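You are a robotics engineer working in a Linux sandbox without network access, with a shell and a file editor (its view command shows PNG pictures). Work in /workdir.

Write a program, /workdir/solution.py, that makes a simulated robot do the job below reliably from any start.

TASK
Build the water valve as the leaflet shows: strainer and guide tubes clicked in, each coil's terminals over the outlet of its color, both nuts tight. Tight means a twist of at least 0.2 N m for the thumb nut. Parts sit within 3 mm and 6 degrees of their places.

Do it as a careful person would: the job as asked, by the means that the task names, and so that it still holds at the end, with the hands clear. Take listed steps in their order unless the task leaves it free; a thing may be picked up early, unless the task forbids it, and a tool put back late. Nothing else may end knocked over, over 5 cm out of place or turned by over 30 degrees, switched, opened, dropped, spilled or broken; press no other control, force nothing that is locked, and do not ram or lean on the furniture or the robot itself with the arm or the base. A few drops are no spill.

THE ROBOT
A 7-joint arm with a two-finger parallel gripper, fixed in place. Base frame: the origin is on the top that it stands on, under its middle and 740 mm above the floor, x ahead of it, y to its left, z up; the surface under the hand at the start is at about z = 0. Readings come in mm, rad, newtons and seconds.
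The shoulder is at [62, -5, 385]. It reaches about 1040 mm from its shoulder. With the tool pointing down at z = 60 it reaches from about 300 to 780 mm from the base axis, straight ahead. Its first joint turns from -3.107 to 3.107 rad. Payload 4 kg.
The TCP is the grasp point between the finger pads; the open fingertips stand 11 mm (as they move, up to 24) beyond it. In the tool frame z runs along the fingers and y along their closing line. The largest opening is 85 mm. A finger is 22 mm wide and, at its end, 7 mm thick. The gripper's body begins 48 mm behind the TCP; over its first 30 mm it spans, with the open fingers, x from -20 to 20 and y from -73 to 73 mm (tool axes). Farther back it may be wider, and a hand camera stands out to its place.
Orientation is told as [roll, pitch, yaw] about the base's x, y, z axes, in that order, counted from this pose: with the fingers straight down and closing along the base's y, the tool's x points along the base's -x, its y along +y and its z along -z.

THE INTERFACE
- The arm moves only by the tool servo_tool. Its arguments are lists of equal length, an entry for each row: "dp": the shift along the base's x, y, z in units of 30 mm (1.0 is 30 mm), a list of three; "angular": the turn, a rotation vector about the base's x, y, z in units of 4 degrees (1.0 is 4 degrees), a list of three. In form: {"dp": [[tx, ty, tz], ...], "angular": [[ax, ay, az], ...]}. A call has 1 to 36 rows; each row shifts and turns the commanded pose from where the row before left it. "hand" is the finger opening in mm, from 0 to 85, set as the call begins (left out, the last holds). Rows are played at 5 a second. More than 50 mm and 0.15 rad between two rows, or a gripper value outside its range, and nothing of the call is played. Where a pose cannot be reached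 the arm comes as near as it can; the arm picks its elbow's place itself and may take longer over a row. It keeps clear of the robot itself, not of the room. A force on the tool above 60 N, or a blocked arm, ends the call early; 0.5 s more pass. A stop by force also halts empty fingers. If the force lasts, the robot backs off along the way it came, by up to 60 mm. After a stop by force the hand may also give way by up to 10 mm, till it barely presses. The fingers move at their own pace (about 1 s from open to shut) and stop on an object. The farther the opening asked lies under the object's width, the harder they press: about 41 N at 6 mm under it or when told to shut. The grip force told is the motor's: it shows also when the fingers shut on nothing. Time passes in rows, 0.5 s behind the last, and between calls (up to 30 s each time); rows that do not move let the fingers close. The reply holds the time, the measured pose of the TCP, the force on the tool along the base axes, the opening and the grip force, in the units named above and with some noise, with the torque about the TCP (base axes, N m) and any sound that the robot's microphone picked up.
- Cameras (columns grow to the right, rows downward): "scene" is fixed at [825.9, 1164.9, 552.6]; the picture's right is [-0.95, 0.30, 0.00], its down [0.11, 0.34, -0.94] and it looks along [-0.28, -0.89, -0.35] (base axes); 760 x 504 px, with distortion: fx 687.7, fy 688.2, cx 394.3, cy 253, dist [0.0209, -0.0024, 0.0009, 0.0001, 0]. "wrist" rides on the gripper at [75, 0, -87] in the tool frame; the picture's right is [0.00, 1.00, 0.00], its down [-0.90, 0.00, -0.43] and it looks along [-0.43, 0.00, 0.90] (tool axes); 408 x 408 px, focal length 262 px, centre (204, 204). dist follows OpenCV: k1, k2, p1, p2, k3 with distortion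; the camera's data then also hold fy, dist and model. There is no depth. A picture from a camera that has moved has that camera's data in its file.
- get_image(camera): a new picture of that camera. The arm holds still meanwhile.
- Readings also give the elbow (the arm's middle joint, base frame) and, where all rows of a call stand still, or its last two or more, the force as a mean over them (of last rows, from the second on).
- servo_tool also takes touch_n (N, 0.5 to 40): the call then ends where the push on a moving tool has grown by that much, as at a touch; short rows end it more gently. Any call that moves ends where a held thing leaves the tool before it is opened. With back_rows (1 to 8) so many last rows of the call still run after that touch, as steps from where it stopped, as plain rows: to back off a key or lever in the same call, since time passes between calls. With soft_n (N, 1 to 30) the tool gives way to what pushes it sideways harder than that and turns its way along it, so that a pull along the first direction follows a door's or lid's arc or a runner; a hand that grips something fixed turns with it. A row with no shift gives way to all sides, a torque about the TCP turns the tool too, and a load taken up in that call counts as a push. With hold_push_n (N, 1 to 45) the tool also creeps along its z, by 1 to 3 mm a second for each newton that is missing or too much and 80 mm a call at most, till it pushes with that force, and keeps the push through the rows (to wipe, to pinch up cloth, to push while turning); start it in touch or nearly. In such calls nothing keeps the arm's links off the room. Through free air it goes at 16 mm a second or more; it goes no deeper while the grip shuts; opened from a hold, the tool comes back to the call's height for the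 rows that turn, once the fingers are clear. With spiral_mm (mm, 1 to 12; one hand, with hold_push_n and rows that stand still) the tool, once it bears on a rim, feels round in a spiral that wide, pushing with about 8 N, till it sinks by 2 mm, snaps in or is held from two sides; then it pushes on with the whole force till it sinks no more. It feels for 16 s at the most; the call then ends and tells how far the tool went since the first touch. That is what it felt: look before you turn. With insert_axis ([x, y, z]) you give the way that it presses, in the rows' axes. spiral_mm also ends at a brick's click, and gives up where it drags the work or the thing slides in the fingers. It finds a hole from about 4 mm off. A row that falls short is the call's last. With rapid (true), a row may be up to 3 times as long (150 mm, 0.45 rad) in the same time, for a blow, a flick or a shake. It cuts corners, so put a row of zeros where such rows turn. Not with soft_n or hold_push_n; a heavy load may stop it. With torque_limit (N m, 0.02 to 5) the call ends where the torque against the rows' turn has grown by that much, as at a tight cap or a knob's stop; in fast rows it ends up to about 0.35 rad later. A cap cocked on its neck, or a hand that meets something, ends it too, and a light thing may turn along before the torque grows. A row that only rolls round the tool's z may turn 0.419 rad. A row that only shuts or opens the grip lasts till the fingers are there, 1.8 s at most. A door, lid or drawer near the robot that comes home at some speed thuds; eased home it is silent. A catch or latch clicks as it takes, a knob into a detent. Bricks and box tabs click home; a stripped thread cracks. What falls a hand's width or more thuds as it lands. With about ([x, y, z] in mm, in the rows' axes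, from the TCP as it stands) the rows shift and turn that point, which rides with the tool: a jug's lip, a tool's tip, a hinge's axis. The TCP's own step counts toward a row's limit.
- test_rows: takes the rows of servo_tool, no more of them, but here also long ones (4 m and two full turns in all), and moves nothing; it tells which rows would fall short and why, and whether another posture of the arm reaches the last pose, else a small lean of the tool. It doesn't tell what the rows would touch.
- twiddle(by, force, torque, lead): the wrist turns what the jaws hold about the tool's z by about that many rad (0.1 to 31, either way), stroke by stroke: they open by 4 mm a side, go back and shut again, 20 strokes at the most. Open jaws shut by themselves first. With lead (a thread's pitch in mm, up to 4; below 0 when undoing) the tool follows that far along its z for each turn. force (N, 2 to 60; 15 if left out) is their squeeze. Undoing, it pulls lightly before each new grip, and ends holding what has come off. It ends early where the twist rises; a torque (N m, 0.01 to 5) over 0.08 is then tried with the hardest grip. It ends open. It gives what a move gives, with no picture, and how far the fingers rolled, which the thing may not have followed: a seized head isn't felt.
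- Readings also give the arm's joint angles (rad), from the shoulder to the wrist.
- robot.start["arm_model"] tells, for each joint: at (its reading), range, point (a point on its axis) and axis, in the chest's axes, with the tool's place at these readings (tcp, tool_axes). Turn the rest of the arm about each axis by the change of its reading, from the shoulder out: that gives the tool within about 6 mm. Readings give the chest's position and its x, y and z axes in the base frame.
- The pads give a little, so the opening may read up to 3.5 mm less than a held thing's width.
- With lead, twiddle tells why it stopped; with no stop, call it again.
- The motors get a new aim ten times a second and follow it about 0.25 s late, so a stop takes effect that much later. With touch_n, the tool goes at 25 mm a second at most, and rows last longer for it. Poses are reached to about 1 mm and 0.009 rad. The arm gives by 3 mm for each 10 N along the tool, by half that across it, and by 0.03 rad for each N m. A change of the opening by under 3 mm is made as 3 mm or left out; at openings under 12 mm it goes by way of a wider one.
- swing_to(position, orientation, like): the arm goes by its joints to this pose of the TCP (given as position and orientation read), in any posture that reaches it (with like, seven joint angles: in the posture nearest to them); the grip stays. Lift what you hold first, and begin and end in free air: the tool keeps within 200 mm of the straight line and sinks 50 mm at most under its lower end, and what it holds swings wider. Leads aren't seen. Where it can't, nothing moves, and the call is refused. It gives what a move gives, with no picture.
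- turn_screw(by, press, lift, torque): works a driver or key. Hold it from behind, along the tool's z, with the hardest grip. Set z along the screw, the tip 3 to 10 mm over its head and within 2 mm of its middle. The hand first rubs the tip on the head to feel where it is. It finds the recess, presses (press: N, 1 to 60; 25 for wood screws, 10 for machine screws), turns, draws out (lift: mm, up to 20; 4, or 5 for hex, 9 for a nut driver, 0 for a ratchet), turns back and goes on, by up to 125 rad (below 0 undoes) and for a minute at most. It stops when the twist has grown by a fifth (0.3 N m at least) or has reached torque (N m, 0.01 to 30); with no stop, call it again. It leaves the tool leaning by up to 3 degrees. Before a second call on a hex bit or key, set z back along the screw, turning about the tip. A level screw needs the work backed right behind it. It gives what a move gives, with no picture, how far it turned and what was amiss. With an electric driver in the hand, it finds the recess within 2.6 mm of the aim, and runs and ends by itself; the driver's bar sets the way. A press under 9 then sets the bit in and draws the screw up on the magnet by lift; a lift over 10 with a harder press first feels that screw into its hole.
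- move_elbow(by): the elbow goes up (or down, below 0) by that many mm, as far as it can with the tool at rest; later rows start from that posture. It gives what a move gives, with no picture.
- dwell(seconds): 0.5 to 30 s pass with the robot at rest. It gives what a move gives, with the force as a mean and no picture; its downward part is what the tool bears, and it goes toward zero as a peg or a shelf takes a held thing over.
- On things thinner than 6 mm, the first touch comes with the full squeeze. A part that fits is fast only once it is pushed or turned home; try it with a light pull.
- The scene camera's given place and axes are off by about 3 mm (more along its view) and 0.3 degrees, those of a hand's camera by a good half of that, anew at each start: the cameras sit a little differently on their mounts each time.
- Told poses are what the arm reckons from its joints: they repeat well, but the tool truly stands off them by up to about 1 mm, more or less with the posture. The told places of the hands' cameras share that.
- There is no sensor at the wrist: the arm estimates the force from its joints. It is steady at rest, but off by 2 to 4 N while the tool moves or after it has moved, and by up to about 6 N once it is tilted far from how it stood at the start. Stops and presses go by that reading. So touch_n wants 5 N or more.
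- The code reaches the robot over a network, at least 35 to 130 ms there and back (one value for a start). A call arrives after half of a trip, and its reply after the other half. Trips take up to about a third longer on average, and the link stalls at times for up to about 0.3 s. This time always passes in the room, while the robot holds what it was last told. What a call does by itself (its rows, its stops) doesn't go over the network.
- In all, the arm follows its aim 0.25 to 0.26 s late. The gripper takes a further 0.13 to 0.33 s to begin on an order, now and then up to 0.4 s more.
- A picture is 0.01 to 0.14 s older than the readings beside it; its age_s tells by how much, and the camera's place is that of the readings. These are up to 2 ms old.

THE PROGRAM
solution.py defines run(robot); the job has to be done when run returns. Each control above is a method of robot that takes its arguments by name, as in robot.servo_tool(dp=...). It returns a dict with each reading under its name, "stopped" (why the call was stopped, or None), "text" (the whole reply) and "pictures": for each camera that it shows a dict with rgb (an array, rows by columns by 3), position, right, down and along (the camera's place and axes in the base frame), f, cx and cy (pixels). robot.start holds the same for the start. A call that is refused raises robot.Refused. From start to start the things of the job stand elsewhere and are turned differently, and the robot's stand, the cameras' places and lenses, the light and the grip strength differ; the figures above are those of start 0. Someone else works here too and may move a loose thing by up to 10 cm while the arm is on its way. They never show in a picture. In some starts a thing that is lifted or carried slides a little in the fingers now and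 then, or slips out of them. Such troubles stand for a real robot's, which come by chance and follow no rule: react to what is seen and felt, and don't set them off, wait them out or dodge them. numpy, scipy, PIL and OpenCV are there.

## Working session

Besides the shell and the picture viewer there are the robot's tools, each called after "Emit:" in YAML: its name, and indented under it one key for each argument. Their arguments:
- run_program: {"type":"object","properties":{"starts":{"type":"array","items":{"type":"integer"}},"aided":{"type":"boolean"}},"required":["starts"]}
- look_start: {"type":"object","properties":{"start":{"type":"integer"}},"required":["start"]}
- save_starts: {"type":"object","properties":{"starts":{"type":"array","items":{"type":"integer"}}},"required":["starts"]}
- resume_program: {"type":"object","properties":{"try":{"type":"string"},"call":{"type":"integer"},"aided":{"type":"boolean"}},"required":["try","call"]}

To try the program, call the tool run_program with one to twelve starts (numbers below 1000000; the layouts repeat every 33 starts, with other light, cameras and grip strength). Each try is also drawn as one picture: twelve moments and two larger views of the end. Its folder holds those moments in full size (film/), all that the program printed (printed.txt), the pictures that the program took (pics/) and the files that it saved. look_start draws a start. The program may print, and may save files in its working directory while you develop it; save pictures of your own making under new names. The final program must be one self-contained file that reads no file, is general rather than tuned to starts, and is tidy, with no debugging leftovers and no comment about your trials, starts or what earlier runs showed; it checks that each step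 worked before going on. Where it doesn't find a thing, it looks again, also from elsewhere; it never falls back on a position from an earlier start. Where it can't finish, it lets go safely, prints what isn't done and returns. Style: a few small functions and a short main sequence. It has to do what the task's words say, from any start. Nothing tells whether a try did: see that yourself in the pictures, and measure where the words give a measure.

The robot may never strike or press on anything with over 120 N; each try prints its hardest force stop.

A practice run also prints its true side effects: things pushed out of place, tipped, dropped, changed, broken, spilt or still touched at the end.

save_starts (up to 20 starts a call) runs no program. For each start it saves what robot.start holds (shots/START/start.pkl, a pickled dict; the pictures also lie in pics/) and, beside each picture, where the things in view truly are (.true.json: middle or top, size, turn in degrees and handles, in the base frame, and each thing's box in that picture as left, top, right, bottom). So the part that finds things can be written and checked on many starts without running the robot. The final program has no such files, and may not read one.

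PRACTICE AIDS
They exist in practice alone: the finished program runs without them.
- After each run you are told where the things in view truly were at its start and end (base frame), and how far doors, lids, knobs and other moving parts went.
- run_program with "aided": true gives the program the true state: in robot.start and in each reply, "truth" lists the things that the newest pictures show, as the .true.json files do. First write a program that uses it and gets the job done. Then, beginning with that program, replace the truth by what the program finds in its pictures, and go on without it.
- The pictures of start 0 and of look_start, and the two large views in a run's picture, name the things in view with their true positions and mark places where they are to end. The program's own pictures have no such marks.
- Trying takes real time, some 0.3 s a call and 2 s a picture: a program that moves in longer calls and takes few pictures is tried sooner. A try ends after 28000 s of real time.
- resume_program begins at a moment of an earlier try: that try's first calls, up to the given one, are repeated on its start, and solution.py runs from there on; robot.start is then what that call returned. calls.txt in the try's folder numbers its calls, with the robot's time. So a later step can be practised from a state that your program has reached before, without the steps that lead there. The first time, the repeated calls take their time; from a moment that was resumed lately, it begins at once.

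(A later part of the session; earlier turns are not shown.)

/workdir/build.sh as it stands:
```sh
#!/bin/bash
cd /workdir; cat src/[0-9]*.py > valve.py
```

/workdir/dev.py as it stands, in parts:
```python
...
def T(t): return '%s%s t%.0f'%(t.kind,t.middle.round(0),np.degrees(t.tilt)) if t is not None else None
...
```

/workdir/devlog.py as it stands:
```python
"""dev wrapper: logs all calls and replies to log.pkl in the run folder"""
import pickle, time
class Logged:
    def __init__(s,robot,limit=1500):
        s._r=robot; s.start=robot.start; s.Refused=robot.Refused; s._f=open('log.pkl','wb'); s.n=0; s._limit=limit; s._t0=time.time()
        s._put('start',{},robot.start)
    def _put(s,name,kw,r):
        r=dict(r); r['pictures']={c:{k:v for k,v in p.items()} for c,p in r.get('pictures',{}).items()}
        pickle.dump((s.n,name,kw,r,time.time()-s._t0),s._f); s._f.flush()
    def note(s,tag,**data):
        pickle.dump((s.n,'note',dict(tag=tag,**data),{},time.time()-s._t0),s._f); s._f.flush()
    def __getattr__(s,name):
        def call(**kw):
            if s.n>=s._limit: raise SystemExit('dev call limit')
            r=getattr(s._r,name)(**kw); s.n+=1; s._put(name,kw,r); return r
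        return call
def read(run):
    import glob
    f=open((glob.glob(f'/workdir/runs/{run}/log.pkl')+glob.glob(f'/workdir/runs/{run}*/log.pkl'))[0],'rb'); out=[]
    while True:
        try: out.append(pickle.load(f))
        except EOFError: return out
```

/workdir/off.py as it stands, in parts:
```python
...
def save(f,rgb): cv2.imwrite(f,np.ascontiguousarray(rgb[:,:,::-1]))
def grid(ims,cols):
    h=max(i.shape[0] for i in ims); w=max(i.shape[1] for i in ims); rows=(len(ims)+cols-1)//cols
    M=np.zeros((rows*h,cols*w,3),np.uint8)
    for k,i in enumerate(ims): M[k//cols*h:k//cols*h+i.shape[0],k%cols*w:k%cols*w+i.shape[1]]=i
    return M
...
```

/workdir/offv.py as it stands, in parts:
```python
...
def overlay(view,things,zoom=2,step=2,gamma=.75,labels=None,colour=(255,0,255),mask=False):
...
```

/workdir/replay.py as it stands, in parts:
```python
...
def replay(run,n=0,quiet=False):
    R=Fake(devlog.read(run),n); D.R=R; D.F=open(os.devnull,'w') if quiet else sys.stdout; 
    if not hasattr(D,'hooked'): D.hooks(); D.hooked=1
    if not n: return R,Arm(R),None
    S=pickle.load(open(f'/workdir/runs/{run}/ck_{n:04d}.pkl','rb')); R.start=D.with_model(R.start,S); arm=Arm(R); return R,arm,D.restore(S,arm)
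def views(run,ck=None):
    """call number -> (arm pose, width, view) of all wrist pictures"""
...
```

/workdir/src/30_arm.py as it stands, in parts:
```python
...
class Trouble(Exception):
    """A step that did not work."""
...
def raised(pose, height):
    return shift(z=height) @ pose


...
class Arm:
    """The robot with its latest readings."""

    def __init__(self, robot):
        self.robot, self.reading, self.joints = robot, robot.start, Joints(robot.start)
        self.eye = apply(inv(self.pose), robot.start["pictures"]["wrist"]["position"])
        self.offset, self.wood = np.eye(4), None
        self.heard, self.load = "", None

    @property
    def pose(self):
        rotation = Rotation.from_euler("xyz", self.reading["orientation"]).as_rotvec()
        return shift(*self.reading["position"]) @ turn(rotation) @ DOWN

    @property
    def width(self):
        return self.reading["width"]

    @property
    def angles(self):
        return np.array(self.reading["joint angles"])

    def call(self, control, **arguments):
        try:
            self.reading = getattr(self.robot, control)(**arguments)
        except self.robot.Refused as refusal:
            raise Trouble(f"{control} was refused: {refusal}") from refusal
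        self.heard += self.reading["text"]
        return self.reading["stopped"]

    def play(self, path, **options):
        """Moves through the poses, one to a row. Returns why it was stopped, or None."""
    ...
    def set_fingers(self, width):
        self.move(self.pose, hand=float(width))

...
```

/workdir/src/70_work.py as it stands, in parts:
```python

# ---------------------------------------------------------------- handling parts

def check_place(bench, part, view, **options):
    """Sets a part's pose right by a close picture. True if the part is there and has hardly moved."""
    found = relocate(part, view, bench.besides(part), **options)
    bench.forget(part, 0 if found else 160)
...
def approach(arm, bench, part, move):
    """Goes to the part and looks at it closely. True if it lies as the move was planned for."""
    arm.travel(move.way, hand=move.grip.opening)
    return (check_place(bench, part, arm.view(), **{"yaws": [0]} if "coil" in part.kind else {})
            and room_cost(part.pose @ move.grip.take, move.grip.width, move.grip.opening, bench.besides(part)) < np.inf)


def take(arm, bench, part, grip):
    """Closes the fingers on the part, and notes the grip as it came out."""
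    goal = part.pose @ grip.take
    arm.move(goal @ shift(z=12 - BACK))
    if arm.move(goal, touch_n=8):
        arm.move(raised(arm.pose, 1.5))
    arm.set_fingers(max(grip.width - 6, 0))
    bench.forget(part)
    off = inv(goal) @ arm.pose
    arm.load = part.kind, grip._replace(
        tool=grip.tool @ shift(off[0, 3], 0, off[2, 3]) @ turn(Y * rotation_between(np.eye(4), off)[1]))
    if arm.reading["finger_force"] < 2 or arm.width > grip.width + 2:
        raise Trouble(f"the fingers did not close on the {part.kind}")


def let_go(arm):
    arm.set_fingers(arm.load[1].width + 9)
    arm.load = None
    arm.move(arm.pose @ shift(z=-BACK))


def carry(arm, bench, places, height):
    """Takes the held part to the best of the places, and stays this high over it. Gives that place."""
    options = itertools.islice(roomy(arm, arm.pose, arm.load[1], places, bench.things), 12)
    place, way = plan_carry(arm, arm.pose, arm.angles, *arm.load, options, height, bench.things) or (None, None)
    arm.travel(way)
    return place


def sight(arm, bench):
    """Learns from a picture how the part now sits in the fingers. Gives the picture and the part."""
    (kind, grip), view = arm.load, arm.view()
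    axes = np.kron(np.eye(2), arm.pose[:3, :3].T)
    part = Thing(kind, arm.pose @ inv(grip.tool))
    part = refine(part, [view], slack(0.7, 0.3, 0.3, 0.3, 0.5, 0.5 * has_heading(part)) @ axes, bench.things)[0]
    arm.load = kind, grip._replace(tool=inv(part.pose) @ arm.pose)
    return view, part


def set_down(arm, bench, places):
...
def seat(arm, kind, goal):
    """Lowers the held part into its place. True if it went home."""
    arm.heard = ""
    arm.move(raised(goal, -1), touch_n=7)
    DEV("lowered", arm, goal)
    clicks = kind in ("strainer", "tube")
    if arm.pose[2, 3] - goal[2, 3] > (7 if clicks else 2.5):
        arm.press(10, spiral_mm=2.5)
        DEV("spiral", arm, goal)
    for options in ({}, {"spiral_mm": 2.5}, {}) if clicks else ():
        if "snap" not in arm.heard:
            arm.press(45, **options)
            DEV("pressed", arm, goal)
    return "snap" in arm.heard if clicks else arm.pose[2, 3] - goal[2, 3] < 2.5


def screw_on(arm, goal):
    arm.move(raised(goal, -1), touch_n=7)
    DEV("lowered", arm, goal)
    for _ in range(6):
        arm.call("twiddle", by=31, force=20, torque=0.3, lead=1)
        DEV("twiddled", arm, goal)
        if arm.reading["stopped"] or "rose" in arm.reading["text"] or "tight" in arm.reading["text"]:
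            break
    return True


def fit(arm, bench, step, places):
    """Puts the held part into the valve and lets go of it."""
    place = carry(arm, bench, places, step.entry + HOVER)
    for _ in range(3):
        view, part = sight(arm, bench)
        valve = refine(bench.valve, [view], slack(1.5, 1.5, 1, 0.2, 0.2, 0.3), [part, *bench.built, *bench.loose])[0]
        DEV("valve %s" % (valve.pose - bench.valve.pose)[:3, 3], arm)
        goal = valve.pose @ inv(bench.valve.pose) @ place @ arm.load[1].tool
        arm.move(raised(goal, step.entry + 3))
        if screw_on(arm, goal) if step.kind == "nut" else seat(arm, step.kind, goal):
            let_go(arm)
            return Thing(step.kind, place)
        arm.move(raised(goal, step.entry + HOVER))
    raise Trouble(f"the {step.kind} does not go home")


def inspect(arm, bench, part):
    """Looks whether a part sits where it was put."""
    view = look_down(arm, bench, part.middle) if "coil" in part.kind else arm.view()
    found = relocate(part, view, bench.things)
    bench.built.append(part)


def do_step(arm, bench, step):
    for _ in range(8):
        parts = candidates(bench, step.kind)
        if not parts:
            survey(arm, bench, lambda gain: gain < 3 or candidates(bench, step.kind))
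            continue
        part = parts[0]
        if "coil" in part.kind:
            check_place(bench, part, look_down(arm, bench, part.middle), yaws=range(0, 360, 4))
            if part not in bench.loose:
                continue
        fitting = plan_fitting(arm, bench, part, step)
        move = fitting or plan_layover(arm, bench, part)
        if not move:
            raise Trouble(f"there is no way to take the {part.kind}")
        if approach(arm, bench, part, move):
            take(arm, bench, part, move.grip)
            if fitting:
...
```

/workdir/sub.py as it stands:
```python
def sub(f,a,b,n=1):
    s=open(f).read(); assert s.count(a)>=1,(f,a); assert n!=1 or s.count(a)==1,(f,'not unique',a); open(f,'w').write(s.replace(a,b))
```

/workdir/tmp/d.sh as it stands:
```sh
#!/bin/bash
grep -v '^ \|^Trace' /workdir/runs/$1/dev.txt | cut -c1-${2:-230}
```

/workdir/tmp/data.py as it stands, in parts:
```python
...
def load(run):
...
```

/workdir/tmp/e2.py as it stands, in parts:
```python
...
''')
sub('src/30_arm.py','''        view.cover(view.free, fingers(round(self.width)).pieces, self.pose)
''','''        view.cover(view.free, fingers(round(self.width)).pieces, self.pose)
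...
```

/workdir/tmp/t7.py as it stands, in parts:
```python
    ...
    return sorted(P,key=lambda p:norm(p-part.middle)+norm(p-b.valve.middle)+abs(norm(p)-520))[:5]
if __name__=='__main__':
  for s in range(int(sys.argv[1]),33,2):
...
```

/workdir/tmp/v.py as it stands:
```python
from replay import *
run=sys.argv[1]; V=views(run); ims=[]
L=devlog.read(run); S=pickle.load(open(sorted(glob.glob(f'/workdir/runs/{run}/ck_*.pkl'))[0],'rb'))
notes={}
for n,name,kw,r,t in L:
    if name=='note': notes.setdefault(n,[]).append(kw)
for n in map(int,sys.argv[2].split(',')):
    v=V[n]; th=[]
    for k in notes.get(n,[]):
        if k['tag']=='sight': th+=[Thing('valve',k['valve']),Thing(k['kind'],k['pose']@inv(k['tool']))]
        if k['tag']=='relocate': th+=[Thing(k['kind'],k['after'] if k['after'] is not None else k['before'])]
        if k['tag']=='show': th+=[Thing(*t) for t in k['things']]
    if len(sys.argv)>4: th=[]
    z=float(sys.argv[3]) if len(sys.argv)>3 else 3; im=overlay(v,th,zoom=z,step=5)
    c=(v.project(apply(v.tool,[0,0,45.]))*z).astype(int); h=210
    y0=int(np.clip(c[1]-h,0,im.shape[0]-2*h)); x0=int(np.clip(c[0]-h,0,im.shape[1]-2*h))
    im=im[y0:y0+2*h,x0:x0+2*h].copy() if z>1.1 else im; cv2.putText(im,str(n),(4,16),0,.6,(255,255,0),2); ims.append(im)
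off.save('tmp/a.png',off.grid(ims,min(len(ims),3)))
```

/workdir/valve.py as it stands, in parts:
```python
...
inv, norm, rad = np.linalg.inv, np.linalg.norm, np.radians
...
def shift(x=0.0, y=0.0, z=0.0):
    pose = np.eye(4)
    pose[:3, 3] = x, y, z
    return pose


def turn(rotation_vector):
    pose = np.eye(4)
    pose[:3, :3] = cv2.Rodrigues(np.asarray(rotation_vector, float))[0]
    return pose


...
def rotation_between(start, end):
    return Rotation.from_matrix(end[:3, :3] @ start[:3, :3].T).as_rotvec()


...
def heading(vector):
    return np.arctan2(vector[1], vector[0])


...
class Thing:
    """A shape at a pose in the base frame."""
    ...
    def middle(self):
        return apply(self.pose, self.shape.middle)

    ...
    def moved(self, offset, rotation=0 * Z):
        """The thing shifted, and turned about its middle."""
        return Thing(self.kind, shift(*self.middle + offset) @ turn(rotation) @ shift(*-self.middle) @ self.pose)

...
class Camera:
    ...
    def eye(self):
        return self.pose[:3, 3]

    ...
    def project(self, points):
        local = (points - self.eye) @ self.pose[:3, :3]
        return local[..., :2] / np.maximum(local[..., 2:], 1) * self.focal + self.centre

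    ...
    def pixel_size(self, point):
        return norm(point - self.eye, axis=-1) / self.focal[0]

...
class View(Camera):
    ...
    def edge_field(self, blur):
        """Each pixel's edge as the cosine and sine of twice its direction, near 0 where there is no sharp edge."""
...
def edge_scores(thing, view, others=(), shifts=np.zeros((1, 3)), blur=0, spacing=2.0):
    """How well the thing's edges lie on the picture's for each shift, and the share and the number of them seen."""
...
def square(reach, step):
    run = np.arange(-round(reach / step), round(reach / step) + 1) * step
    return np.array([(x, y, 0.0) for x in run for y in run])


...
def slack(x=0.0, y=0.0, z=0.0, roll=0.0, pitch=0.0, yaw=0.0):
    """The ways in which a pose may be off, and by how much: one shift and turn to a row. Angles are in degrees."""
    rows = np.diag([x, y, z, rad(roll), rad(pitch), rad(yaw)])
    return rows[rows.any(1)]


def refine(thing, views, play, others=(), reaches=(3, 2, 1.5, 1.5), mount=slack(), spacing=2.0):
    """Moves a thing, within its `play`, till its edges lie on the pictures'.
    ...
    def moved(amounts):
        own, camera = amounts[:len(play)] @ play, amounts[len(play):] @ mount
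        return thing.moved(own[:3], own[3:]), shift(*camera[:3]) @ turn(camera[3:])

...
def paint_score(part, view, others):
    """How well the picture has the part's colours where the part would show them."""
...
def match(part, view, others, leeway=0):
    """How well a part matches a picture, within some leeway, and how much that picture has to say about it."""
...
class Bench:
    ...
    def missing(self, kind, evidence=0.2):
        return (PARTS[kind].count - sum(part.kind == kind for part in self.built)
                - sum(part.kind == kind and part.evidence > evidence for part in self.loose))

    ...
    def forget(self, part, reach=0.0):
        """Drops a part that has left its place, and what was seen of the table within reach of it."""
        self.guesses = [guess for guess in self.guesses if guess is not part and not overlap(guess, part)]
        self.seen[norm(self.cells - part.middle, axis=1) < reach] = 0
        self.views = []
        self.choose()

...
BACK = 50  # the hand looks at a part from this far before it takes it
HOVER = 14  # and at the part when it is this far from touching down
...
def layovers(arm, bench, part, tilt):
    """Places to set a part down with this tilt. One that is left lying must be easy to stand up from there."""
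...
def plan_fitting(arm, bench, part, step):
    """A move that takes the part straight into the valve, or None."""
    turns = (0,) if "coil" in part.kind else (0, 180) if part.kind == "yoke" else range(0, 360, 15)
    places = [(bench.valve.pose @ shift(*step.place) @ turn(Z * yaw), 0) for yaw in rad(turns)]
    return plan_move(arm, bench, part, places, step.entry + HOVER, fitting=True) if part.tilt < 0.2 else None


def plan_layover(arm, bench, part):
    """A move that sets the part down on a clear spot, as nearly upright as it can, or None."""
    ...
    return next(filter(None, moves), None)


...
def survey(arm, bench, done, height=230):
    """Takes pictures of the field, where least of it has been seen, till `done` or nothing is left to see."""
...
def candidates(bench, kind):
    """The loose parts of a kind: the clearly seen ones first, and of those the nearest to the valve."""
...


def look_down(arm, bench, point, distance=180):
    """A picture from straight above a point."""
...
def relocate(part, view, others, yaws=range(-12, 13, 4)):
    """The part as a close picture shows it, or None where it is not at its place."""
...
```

View /workdir/runs/015_start0/film.png

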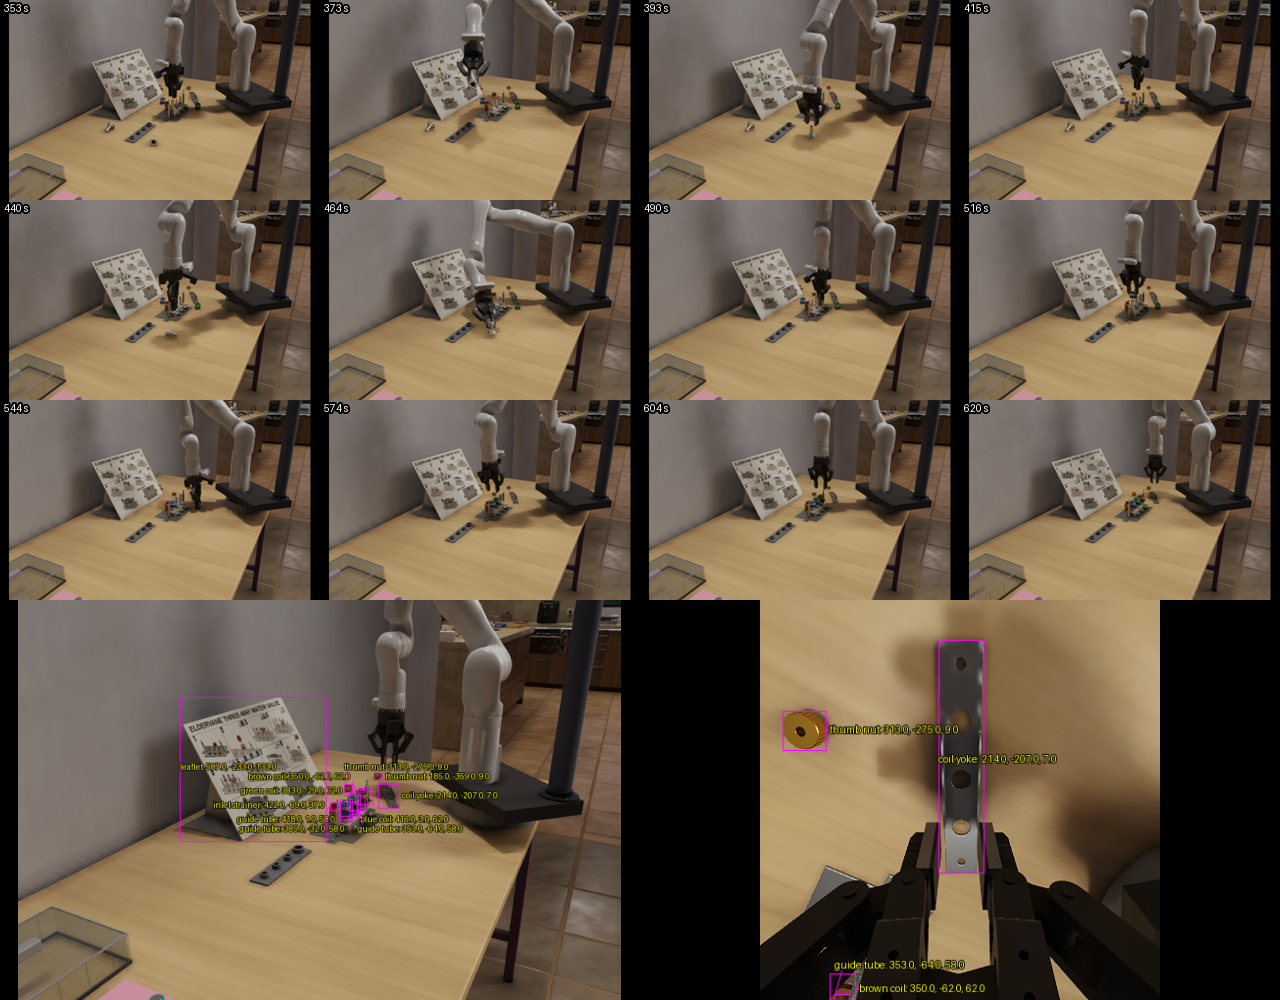

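```bash
cd /workdir; python3 - <<'E'
from offv import *
L=devlog.read('015_start0')
for n,name,kw,r,t in L:
    if name=='note' and kw['tag']=='relocate' and 'coil' in kw['kind']: print(n,kw['kind'],np.degrees(heading(kw['after'][:,0])).round(1))
    if name=='note' and kw['tag']=='show' and 'coil' in kw['things'][0][0]: print(n,'sight',np.degrees(heading(kw['things'][0][1][:,0])).round(1))
    if name!='note' and (n>=159 or 95<=n<=107) and 'position' in r: print(n,name,r['time'],r['position'],np.degrees(r['orientation']).round(1),r['width'],r['finger_force'],r['ft_force'],len(kw.get('dp',[])))
E
python3 tmp/v.py 015_start0 92,95,102,109,158,131 3
```

```text
92 blue coil 139.9
95 blue coil 139.6
96 servo_tool 506.2 [411.5, -181.0, 76.5] [  0.2   0.  139.7] 47.9 0.0 [0.9, -1.3, 0.6] 1
97 servo_tool 508.3 [411.4, -180.8, 38.2] [  0.2   0.  139.7] 47.9 0.1 [0.7, -1.3, 1.4] 1
98 servo_tool 510.1 [411.3, -181.0, 38.1] [ -0.3  -0.1 139.7] 30.0 35.6 [0.1, -2.1, 1.0] 1
99 servo_tool 511.4 [411.0, -180.5, 110.4] [ -0.3  -0.1 139.7] 30.0 34.9 [0.3, -1.1, -1.4] 3
100 swing_to 515.0 [418.1, 0.4, 144.3] [   0.    -0.1 -135.2] 29.7 34.3 [-0.1, -1.4, -0.8] 0
101 servo_tool 515.8 [418.1, 0.5, 134.5] [   0.    -0.1 -134.7] 29.7 34.1 [0.6, -0.2, 0.2] 1
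102 sight -134.7
103 servo_tool 516.7 [418.7, 0.3, 123.5] [  -0.2   -0.8 -134.7] 29.7 34.2 [0.5, -1.3, -0.8] 1
104 servo_tool 518.7 [419.1, 0.4, 86.7] [   0.    -0.7 -135.1] 29.7 34.9 [0.5, -0.7, 1.8] 1
105 servo_tool 519.9 [419.1, 0.4, 86.7] [   0.    -0.7 -135.1] 38.9 0.1 [0.3, -0.7, 1.6] 1
106 servo_tool 520.8 [419.2, 1.6, 136.5] [   0.1   -0.6 -135.1] 38.9 0.0 [-0.2, -0.3, 0.8] 2
107 swing_to 522.1 [363.6, -50.9, 165.4] [   0.1    0.3 -136.9] 38.9 0.0 [0.8, -0.2, 0.5] 0
109 blue coil -129.2
113 green coil 143.3
117 green coil 143.3
124 sight -135.1
131 green coil -134.1
136 brown coil -119.2
140 brown coil -119.3
147 sight -135.0
154 brown coil -133.7
159 servo_tool 614.4 [215.1, -209.3, 66.2] [-0.1  0.1 74.9] 47.9 0.0 [1.3, -1.8, 0.2] 1
160 servo_tool 616.4 [214.6, -208.4, 27.8] [ 0.   0.  75.5] 47.9 0.0 [0.3, -2.4, 1.0] 1
161 servo_tool 618.5 [214.7, -208.6, 27.8] [ 0.   0.  75.5] 30.0 40.2 [0.4, -2.7, 0.8] 1
162 servo_tool 619.9 [214.8, -207.9, 111.2] [-0.3  0.2 75.5] 19.6 0.1 [1.5, -1.2, 0.3] 5
```

View /workdir/tmp/a.png

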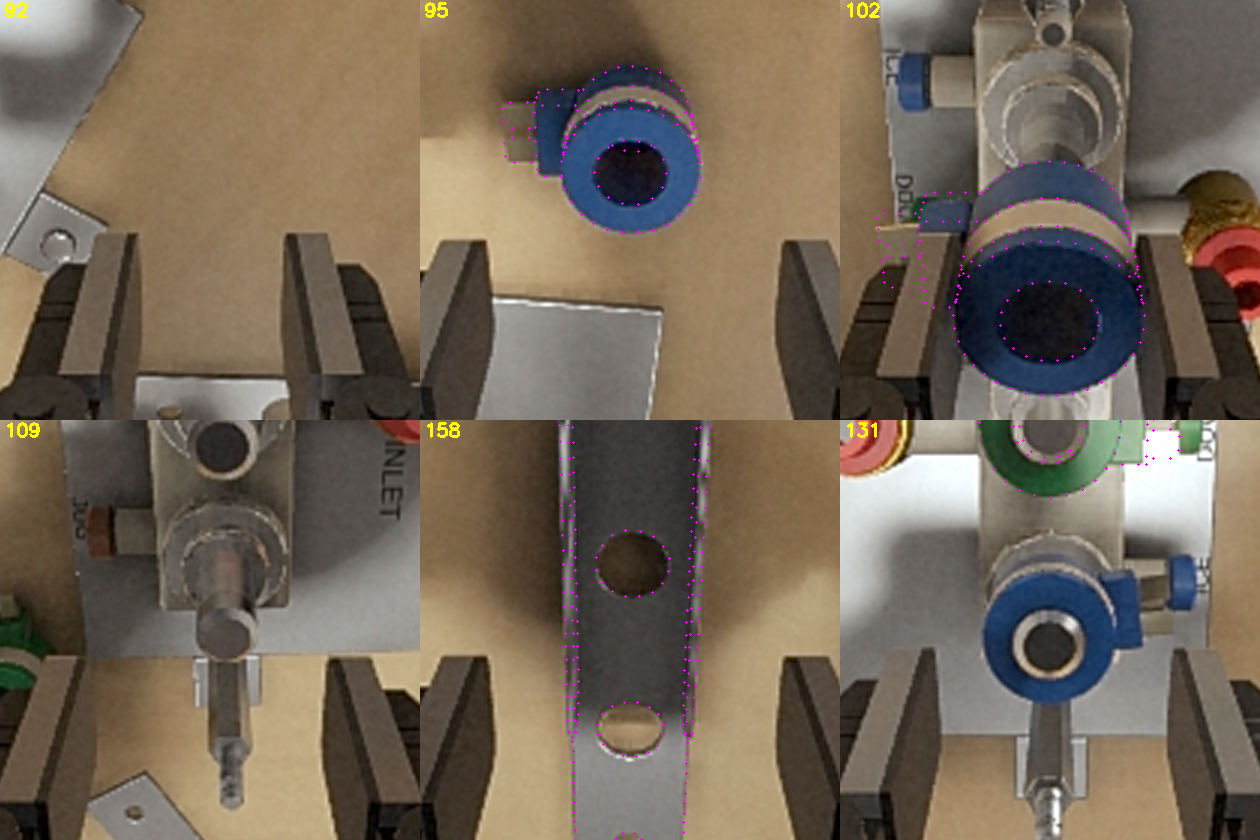

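```bash
cd /workdir; cat > tmp/e3.py <<'E'
from sub import sub
sub('src/30_arm.py','''        self.heard += self.reading["text"]
''','''        self.heard += self.reading["text"]
        if self.load and "left the tool" in self.reading["text"]:
            raise Trouble(f"the {self.load[0]} slipped out of the fingers")
''')
sub('src/30_arm.py','''    def call(self''','''    @property
    def holds(self):
        return self.reading["finger_force"] > 2

    def call(self''')
s=open('src/70_work.py').read()
i=s.index('def take('); j=s.index('def let_go(')
s=s[:i]+'''def take(arm, bench, part, grip):
    """Closes the fingers on the part, and notes the grip as it came out."""
    goal = part.pose @ grip.take
    arm.move(goal @ shift(z=12 - BACK))
    if arm.move(goal, touch_n=8):
        arm.move(raised(arm.pose, 1.5))
    arm.set_fingers(max(grip.width - 6, 0))
    off = inv(goal) @ arm.pose
    tool = grip.tool @ shift(off[0, 3], 0, off[2, 3]) @ turn(Y * rotation_between(np.eye(4), off)[1])
    arm.load = part.kind, grip._replace(tool=tool)
    taken = arm.holds and arm.width < grip.width + 2
    bench.forget(part, 0 if taken else 160)
    if not taken:
        let_go(arm)
        raise Trouble(f"the fingers did not close on the {part.kind}")


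'''+s[j:]
i=s.index('def fit(')
s=s[:i]+'''def fit(arm, bench, step, places):
    """Puts the held part into the valve, lets go of it and looks whether it sits right."""
    place = carry(arm, bench, places, step.entry + HOVER)
    for _ in range(4):
        view, part = sight(arm, bench)
        valve = refine(bench.valve, [view], slack(1.5, 1.5, 1, 0.2, 0.2, 0.3), [part, *bench.built, *bench.loose])[0]
        DEV("valve %s" % (valve.pose - bench.valve.pose)[:3, 3], arm)
        part, grip = Thing(step.kind, valve.pose @ inv(bench.valve.pose) @ place), arm.load[1]
        goal = part.pose @ grip.tool
        arm.move(raised(goal, step.entry + 3))
        if screw_on(arm, goal) if step.kind == "nut" else seat(arm, step.kind, goal):
            released = arm.pose
            let_go(arm)
            found = relocate(part, arm.view(), bench.things)
            if step.kind in FASTENED or found and norm(rotation_between(part.pose, found.pose)) < rad(2.5):
                return bench.built.append(Thing(step.kind, place))
            tool = inv((found or part).pose) @ released
            take(arm, bench, found or part, grip._replace(take=tool, tool=tool))
            if not found:
                let_go(arm)
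                return bench.built.append(Thing(step.kind, place))
        arm.move(raised(goal, step.entry + HOVER))
    raise Trouble(f"the {step.kind} does not go home")


def free_hand(arm, bench):
    """Sets down what the hand still holds after a mishap, or notes where to look for what it has lost."""
    if arm.load:
        kind, grip = arm.load
        part = Thing(kind, arm.pose @ inv(grip.tool))
        if arm.holds:
            set_down(arm, bench, list(layovers(arm, bench, part, 0)))
        else:
            arm.load = None
            bench.forget(Thing(kind, raised(part.pose, -part.middle[2])), 250)


def pick(arm, bench, kind):
    """The part of this kind to go for next. Parts that have got lost are looked for first."""
    for _ in range(2):
        if bench.missing(kind, 0.06) > 0:
            survey(arm, bench, lambda gain: gain < 3 or bench.missing(kind, 0.06) <= 0)
        for part in candidates(bench, kind):
            if "coil" in kind:
                check_place(bench, part, look_down(arm, bench, part.middle), yaws=range(0, 360, 4))
            if part in bench.loose:
                return part
            raise Trouble(f"the {kind} has gone from its place")
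        bench.seen[:] = 0
    raise Trouble(f"no {kind} was found")


def advance(arm, bench, step):
    """Fits a part for the step, or sets it down so that it is easier to fit."""
    part = pick(arm, bench, step.kind)
    fitting = plan_fitting(arm, bench, part, step)
    move = fitting or plan_layover(arm, bench, part)
    if not move:
        raise Trouble(f"there is no way to take the {part.kind}")
    if approach(arm, bench, part, move):
        take(arm, bench, part, move.grip)
        if fitting:
            fit(arm, bench, step, move.places)
        else:
            set_down(arm, bench, move.places)


def do_step(arm, bench, step):
    built = len(bench.built)
    for _ in range(10):
        try:
            free_hand(arm, bench)
            advance(arm, bench, step)
        except Trouble as trouble:
            print(trouble)
        if len(bench.built) > built:
            return
    raise Trouble(f"the {step.kind} could not be fitted")
'''
s=s.replace('''    (kind, grip), view = arm.load, arm.view()
''','''    (kind, grip), view = arm.load, arm.view()
    if not arm.holds:
        raise Trouble(f"the {kind} is no longer in the fingers")
''')
s=s.replace('''    arm.set_fingers(arm.load[1].width + 9)
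    arm.load = None
''','''    (_, grip), arm.load = arm.load, None
    arm.set_fingers(grip.width + 9)
''')
s=s.replace('''# ---------------------------------------------------------------- handling parts
''','''# ---------------------------------------------------------------- handling parts

FASTENED = ("strainer", "tube", "nut")

''')
s=s.replace('''    DEV("lowered", arm, goal)
    for _ in range(6):''','''    DEV("lowered", arm, goal)
    arm.load, load = None, arm.load
    for _ in range(6):''').replace('''            break
    return True''','''            break
    arm.load = load
    return True''')
open('src/70_work.py','w').write(s)
E
python3 tmp/e3.py; ./build.sh; python3 -c "import valve"; sed -n '335,337p' runs/015_start0/calls.txt; ls runs/015_start0/ck*
```

```text
335 606.4 s get_image
336 607.6 s dwell
337 612.1 s swing_to
runs/015_start0/ck_0001.pkl
runs/015_start0/ck_0037.pkl
runs/015_start0/ck_0088.pkl
runs/015_start0/ck_0110.pkl
runs/015_start0/ck_0132.pkl
runs/015_start0/ck_0155.pkl
```

Emit:
resume_program:
  try: "015_start0"
  call: 336

```text
start 0: the program ran to its end; ended at 1034 s after 54 calls; force stops 0; side effects: none; picture: runs/016_start0/film.png
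truly, at the start (base frame, mm): diaphragm middle [486.0, 93.0, 8.0], turned -96.0 degrees; valve plunger middle [392.0, 190.0, 17.0], turned -34.0 degrees; blue coil middle [414.0, -177.0, 14.0], turned 140.0 degrees; diaphragm middle [762.0, 233.0, 8.0], turned 114.0 degrees; valve plunger middle [585.0, 11.0, 17.0], turned -168.0 degrees; green coil middle [262.0, -48.0, 14.0], turned 143.0 degrees; diaphragm middle [342.0, 199.0, 8.0], turned 69.0 degrees; valve plunger middle [593.0, 297.0, 17.0], turned 1.0 degrees; brown coil middle [364.0, -413.0, 14.0], turned -120.0 degrees; coil yoke middle [215.0, -207.0, 7.0], turned 75.0 degrees; guide tube middle [367.0, 119.0, 12.0], turned -122.0 degrees; guide tube middle [734.0, 63.0, 12.0], turned 141.0 degrees; guide tube middle [576.0, 232.0, 12.0], turned -17.0 degrees; thumb nut middle [313.0, -275.0, 9.0], turned -61.0 degrees; thumb nut middle [185.0, -359.0, 9.0], turned 85.0 degrees; inlet strainer middle [309.0, 29.0, 14.0], turned -166.0 degrees
truly, at the end (base frame, mm): blue coil middle [404.0, -178.0, 14.0], turned 98.0 degrees; green coil middle [383.0, -29.0, 62.0], turned -135.0 degrees; brown coil middle [350.0, -62.0, 62.0], turned -140.0 degrees; coil yoke middle [385.0, -32.0, 84.0], turned -135.0 degrees; guide tube middle [418.0, 1.0, 58.0], turned 96.0 degrees; guide tube middle [353.0, -64.0, 58.0], turned 106.0 degrees; guide tube middle [385.0, -32.0, 58.0], turned -45.0 degrees; thumb nut middle [445.0, 28.0, 88.0], turned -13.0 degrees; thumb nut middle [326.0, -91.0, 88.0], turned 173.0 degrees; inlet strainer middle [422.0, -69.0, 37.0], turned 177.0 degrees; leaflet middle [587.0, -233.0, 133.0], turned -135.0 degrees; plunger holder middle [605.0, 131.0, 8.0], turned -135.0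 degrees
checkpoint 015_start0/ck_0155.pkl 8.9
```

```bash
cd /workdir; tmp/d.sh 016_start0 520
```

```text
[1 610s] === STEP yoke (0, 0, 76)
[1 610s] plan yoke[ 216. -208.    7.] t0 fit 1s lean 0/0 w29/47 tcp[ 0.  0. 28.]
[4 616s] relocate yoke[ 216. -208.    7.] t0 -> [-0.6 -0.6  0.2] [ 0.  0. -0.] score 0.70
[7 621s] took yoke w 30.0 f 39.6 off [-0.8  0.3  0.7]
[11 629s] sight yoke moved(tool axes) [-0.8 -0.5 -0.6] [-0.   0.5 -0.1] w 30.0 score 0.62
[11 629s] valve [-0.1 -0.1 -0.5]   F [0.5, -1.8, 0.2] w 30.0 39.1
[13 632s]     servo_tool {'touch_n': 7} -> stopped in row 1: the force on the tool changed by as much as was asked
[13 632s] lowered [-0.1  0.2  2.1] [-0.  -0.1 -0.1] F [0.3, 0.4, 0.8] w 30.0 39.3
[16 634s] relocate yoke[385. -32.  83.] t0 -> [-0.6 -0.4  0.7] [-0. -0. -0.] score 0.67
[17 636s] === STEP nut (-84.0, 0, 78.5)
[17 636s] plan nut[ 312. -277.    9.] t0 fit 1s lean 0/0 w24/42 tcp[ 0.  0. 31.]
[20 641s] relocate nut[ 312. -277.    9.] t0 -> [-0.3  1.3  0. ] [0. 0. 0.] score 0.66
[23 646s] took nut w 24.9 f 39.2 off [-0.5 -0.1 -0.4]
[27 651s] sight nut moved(tool axes) [-0.3 -0.  -0.1] [0.  0.2 0. ] w 24.9 score 0.77
[27 651s] valve [-0.3  0.2  0.4]   F [1.2, -1.0, 1.8] w 24.9 39.7
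[29 654s]     servo_tool {'touch_n': 7} -> stopped in row 1: the force on the tool changed by as much as was asked
[29 654s] lowered [-0.2  0.2  6.5] [-0.2 -0.   0.2] F [0.4, -0.7, 2.3] w 24.9 40.0
[30 718s]     twiddle {'by': 31, 'force': 20, 'torque': 0.3, 'lead': 1} -> fingers rolled: 16.406 / strokes: 6
[30 718s] twiddled [1.5 0.1 4.2] [  0.5  -0.7 140. ] F [-0.7, -0.3, 0.4] w 37.5 0.0
[31 778s]     twiddle {'by': 31, 'force': 20, 'torque': 0.3, 'lead': 1} -> fingers rolled: 12.566 / strokes: 5
[31 778s] twiddled [ 1.7 -0.5  3.2] [  0.4  -1.8 140. ] F [1.2, -0.5, 0.4] w 37.5 0.0
[32 832s]     twiddle {'by': 31, 'force': 20, 'torque': 0.3, 'lead': 1} -> fingers rolled: 8.762 / strokes: 5 / stopped: the twist at the wrist rose to the torque asked for
[32 832s] twiddled [ 1.5 -0.2  2.3] [   1.4    0.9 -134.7] F [-1.0, -1.2, 0.4] w 37.5 0.0
[35 834s] relocate nut[444.  27.  88.] t0 -> [0.1 0.2 0.1] [0. 0. 0.] score 0.66
[36 835s] === STEP nut (84.0, 0, 78.5)
[36 835s] plan nut[ 184. -361.    9.] t0 fit 0s lean 0/0 w24/42 tcp[ 0.  0. 31.]
[39 842s] relocate nut[ 184. -361.    9.] t0 -> [-0.1  0.9  0. ] [0. 0. 0.] score 0.75
[42 846s] took nut w 24.1 f 31.1 off [-0.1 -0.8  0.4]
[46 852s] sight nut moved(tool axes) [-0.3  0.  -0. ] [ 0.   0.1 -0. ] w 24.1 score 0.02
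[46 852s] valve [0.1 0.  0.1]   F [1.9, -2.0, 0.3] w 24.1 31.5
[48 854s]     servo_tool {'touch_n': 7} -> stopped in row 1: the force on the tool changed by as much as was asked
[48 854s] lowered [ 1.2 -0.2  6.8] [ 0.2 -0.2  0.1] F [1.0, -1.9, 1.4] w 24.1 31.2
[49 919s]     twiddle {'by': 31, 'force': 20, 'torque': 0.3, 'lead': 1} -> fingers rolled: 16.406 / strokes: 6
[49 919s] twiddled [ 0.7 -0.1  4.1] [ -0.6   0.2 139.7] F [-0.4, -1.0, 1.6] w 36.1 0.0
[50 992s]     twiddle {'by': 31, 'force': 20, 'torque': 0.3, 'lead': 1} -> fingers rolled: 15.708 / strokes: 6
[50 992s] twiddled [0.7 0.6 2.5] [  0.1   0.8 139.5] F [0.1, -2.6, 0.0] w 36.1 0.1
[51 1032s]     twiddle {'by': 31, 'force': 20, 'torque': 0.3, 'lead': 1} -> fingers rolled: 5.62 / strokes: 4 / stopped: the twist at the wrist rose to the torque asked for
[51 1032s] twiddled [0.5 0.4 1.6] [  -0.5   -0.2 -133.9] F [0.8, -1.2, 1.3] w 36.7 0.0
[54 1034s] relocate nut[326. -92.  87.] t0 -> [-0.1  0.   0. ] [0. 0. 0.] score 0.73
```

View /workdir/runs/016_start0/film.png

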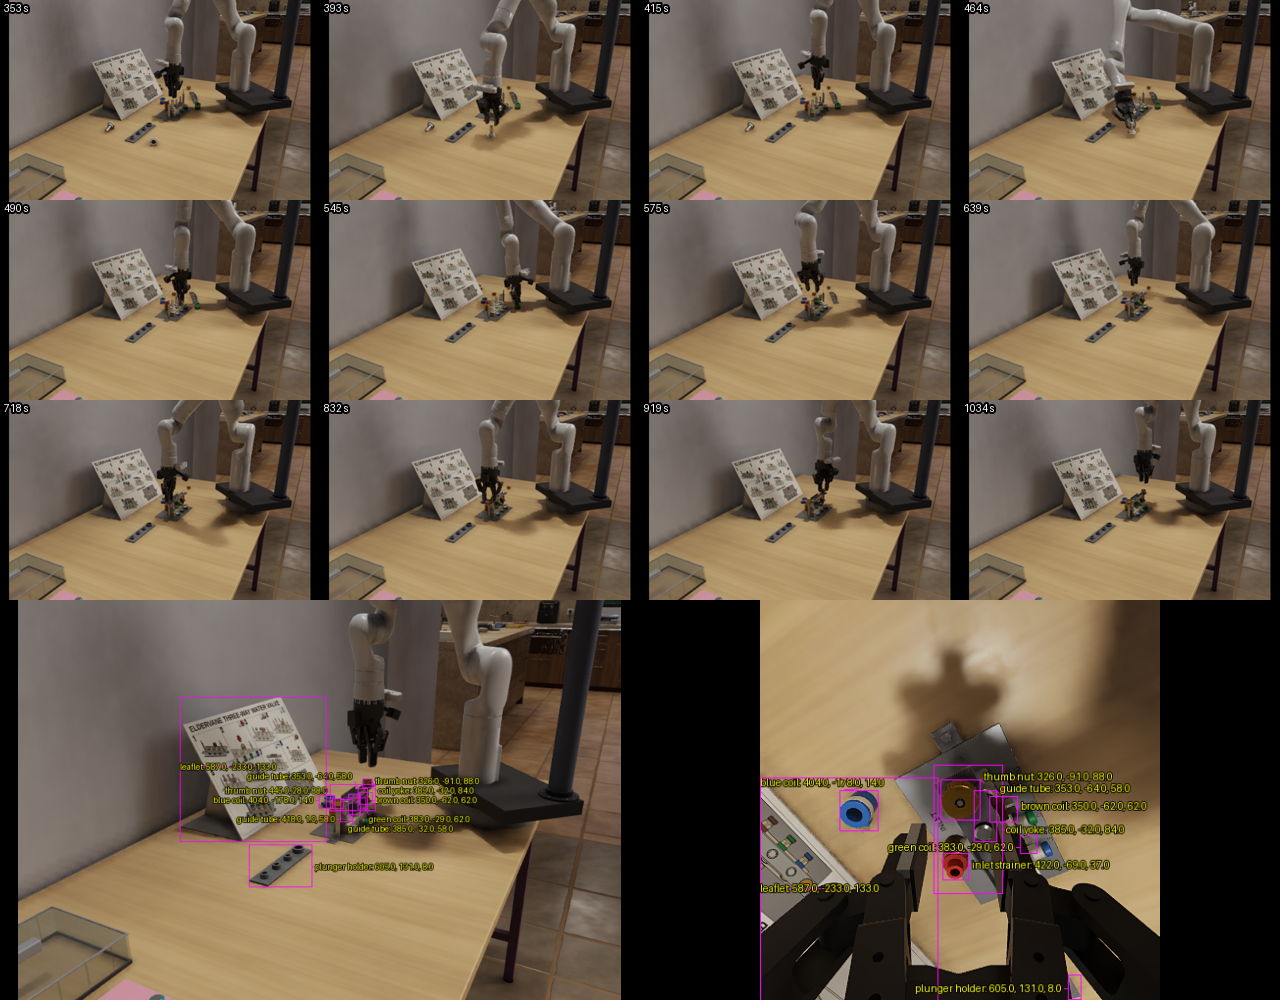

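```bash
cd /workdir; python3 tmp/v.py 016_start0 11,16,27,35,46,54 2.6; python3 - <<'E'
from offv import *
L=devlog.read('016_start0')
for n,name,kw,r,t in L:
    if name=='twiddle': print(n,round(t),r['joint angles'],r['moment'],{k:v for k,v in r.items() if k not in('text','pictures','joint angles','moment','position','orientation','chest position','chest axes','elbow')})
print(L[-1][4])
E
```

```text
30 341 [0.675, 0.866, 0.927, 2.084, -1.07, 0.784, -2.889] [-0.08, -0.05, -0.08] {'stopped': None, 'time': 718.0, 'ft_force': [-0.7, -0.3, 0.4], 'mean force': [-0.72, -0.35, 0.36], 'width': 37.5, 'finger_force': 0.0, 'fingers rolled': 16.406, 'strokes': 6}
31 515 [0.653, 0.857, 0.902, 2.091, -1.082, 0.766, -2.868] [-0.1, 0.23, -0.15] {'stopped': None, 'time': 777.8, 'ft_force': [1.2, -0.5, 0.4], 'mean force': [1.14, -0.61, 0.39], 'width': 37.5, 'finger_force': 0.0, 'fingers rolled': 12.566, 'strokes': 5}
32 700 [0.447, 0.733, 0.562, 2.093, -0.826, 0.538, -1.614] [0.09, -0.14, 0.01] {'stopped': 'the twist at the wrist rose to the torque asked for', 'time': 831.7, 'ft_force': [-1.0, -1.2, 0.4], 'mean force': [-0.98, -1.32, 0.4], 'width': 37.5, 'finger_force': 0.0, 'fingers rolled': 8.762, 'strokes': 5}
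49 993 [0.26, 0.728, 0.827, 2.424, -1.281, 0.532, -2.71] [0.0, 0.04, -0.14] {'stopped': None, 'time': 919.4, 'ft_force': [-0.4, -1.0, 1.6], 'mean force': [-0.43, -1.06, 1.62], 'width': 36.1, 'finger_force': 0.0, 'fingers rolled': 16.406, 'strokes': 6}
50 1201 [0.291, 0.752, 0.866, 2.417, -1.278, 0.564, -2.726] [0.39, 0.0, 0.04] {'stopped': None, 'time': 992.0, 'ft_force': [0.1, -2.6, 0.0], 'mean force': [0.05, -2.61, -0.74], 'width': 36.1, 'finger_force': 0.1, 'fingers rolled': 15.708, 'strokes': 6}
51 1314 [0.087, 0.656, 0.559, 2.414, -1.141, 0.353, -1.368] [0.07, 0.04, -0.11] {'stopped': 'the twist at the wrist rose to the torque asked for', 'time': 1031.9, 'ft_force': [0.8, -1.2, 1.3], 'mean force': [0.83, -1.17, 1.26], 'width': 36.7, 'finger_force': 0.0, 'fingers rolled': 5.62, 'strokes': 4}
1318.881885766983
```

View /workdir/tmp/a.png

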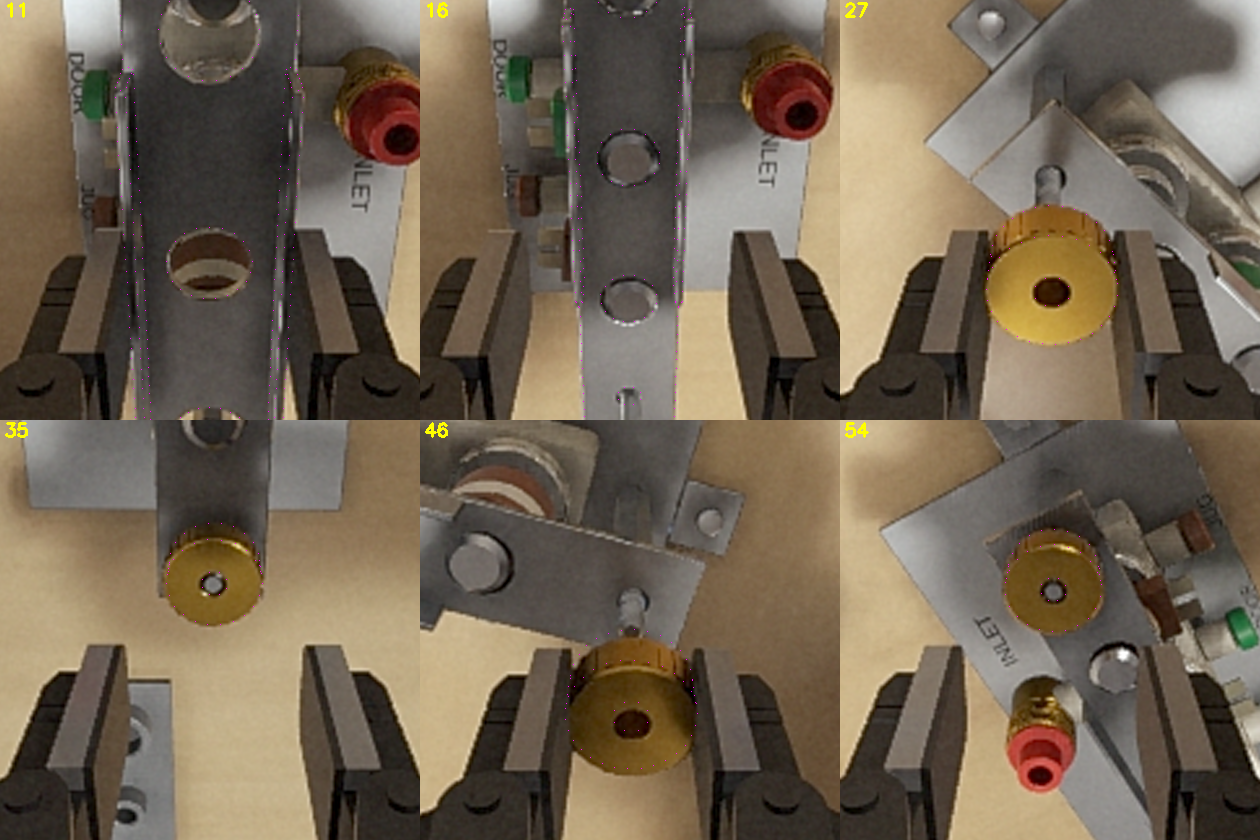

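```bash
cd /workdir; cat > tmp/c2.py <<'E'
from replay import *
def notes(run):
    N={}
    for n,name,kw,r,t in devlog.read(run):
        if name=='note': N.setdefault(n,[]).append(kw)
    return N
if __name__=='__main__':
    R,arm,b=replay('016_start0',36,True); V=views('016_start0'); N=notes('016_start0')
    p=Thing(*N[46][0]['things'][0]); v=V[46]
    print(match(p,v,[]),[(t.kind,t.middle.round(),round(t.evidence,2),round(match(p,v,[t])[0],2)) for t in b.things if match(p,v,[t])[0]<.5],[D.T(t) for t in b.loose])
    print(edge_scores(p,v),paint_score(p,v,[]),v.pixel_size(p.middle))
    V=views('015_start0'); N=notes('015_start0')
    for n in (102,124,147):
        p=Thing(*N[n][0]['things'][0]); v=V[n]
        print(n,[(y,int(1000*edge_scores(p.moved(0,Z*rad(y)),v,(),square(.5,.25))[0].max())) for y in range(-9,10)])
        for s in (2,4,8): print('   ',s,np.degrees(rotation_between(p.pose,refine(p,[v],slack(.7,.5,.3,yaw=s),reaches=(6,4,3,2,1.5))[0].pose)))
E
python3 tmp/c2.py
```

```text
(np.float64(0.024735973612044517), np.float64(0.30684493705853855)) [('valve', array([386., -32.,  48.]), 0.0, np.float64(0.02)), ('leaflet', array([ 524., -172.,  132.]), 0.0, np.float64(0.02)), ('prop', array([ 524., -172.,   67.]), 0.0, np.float64(0.02)), ('wall', array([ 524., -172.,  500.]), 0.0, np.float64(0.02)), ('stand', array([ 0.,  0., 55.]), 0.0, np.float64(0.02)), ('mast', array([  0.,   0., 800.]), 0.0, np.float64(0.02)), ('strainer', array([422., -69.,  34.]), 0.0, np.float64(0.02)), ('diaphragm', array([418.,   0.,  37.]), 0.0, np.float64(0.02)), ('diaphragm', array([386., -32.,  37.]), 0.0, np.float64(0.02)), ('diaphragm', array([353., -65.,  37.]), 0.0, np.float64(0.02)), ('plunger', array([418.,   0.,  54.]), 0.0, np.float64(0.02)), ('plunger', array([386.,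 -32.,  54.]), 0.0, np.float64(0.02)), ('plunger', array([353., -65.,  54.]), 0.0, np.float64(0.02)), ('tube', array([418.,   0.,  56.]), 0.0, np.float64(0.02)), ('tube', array([386., -32.,  57.]), 0.0, np.float64(0.02)), ('tube', array([353., -65.,  57.]), 0.0, np.float64(0.02)), ('blue coil', array([418.,   0.,  62.]), 0.0, np.float64(0.02)), ('green coil', array([386., -32.,  62.]), 0.0, np.float64(0.02)), ('brown coil', array([353., -65.,  62.]), 0.0, np.float64(0.02)), ('yoke', array([386., -32.,  83.]), 0.0, np.float64(0.02)), ('nut', array([445.,  27.,  87.]), 0.0, np.float64(0.02)), ('holder', array([604., 130.,   8.]), 0.6, np.float64(0.02)), ('nut', array([ 184., -361.,    9.]), np.float64(0.53), np.float64(0.02))] ['holder[604. 130.   8.] t0', 'nut[ 184. -361.    9.] t0']
(array([0.02]), np.float64(0.5714285714285714), 88) 0.7789322 0.5121945757723102
102 [(-9, 630), (-8, 633), (-7, 625), (-6, 629), (-5, 632), (-4, 640), (-3, 633), (-2, 648), (-1, 654), (0, 663), (1, 675), (2, 691), (3, 707), (4, 725), (5, 722), (6, 736), (7, 741), (8, 735), (9, 730)]
    2 [-0.   -0.    4.12]
    4 [-0.   -0.    4.76]
    8 [-0.  -0.   4.9]
124 [(-9, 555), (-8, 563), (-7, 562), (-6, 557), (-5, 559), (-4, 567), (-3, 565), (-2, 545), (-1, 542), (0, 561), (1, 543), (2, 523), (3, 507), (4, 507), (5, 497), (6, 483), (7, 465), (8, 475), (9, 477)]
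    2 [-0.    0.   -0.73]
    4 [-0.    0.   -0.72]
    8 [-0.    0.   -0.77]
147 [(-9, 659), (-8, 661), (-7, 648), (-6, 630), (-5, 626), (-4, 637), (-3, 649), (-2, 664), (-1, 687), (0, 697), (1, 696), (2, 674), (3, 638), (4, 618), (5, 609), (6, 605), (7, 566), (8, 560), (9, 559)]
    2 [-0.    0.    0.07]
    4 [0.   0.   0.07]
    8 [0.   0.   0.09]
```

```bash
cd /workdir; cat > tmp/c3.py <<'E'
from c2 import *
V=views('016_start0'); N=notes('016_start0'); ims=[]
for n in (27,46):
    p=Thing(*N[n][0]['things'][0]); v=V[n]; z=7
    q=refine(p,[v],slack(2,2,2,2,2),reaches=(6,4,3,2,1.5,1.5))[0]; print((q.middle-p.middle)@v.tool[:3,:3],np.degrees(rotation_between(p.pose,q.pose))@v.tool[:3,:3],edge_scores(q,v))
    c=(v.project(p.middle)*z).astype(int)
    for t in (p,q): ims.append(overlay(v,[t],zoom=z,step=2)[c[1]-230:c[1]+200,c[0]-215:c[0]+215].copy())
    f=norm(v.edge_field(0),axis=2); f=cv2.resize(f,None,fx=z,fy=z); ims.append(np.dstack([(f*255).clip(0,255).astype(np.uint8)]*3)[c[1]-230:c[1]+200,c[0]-215:c[0]+215].copy())
off.save('tmp/a.png',off.grid(ims,3))
E
PYTHONPATH=$PYTHONPATH:tmp python3 tmp/c3.py
```

```text
[ 0.67 -0.07 -0.88] [ 0.34  1.42 -0.  ] (array([0.79]), np.float64(0.6129032258064516), 95)
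[-1.14  0.14 -0.79] [0.37 1.45 0.  ] (array([0.79]), np.float64(0.5714285714285714), 88)
```

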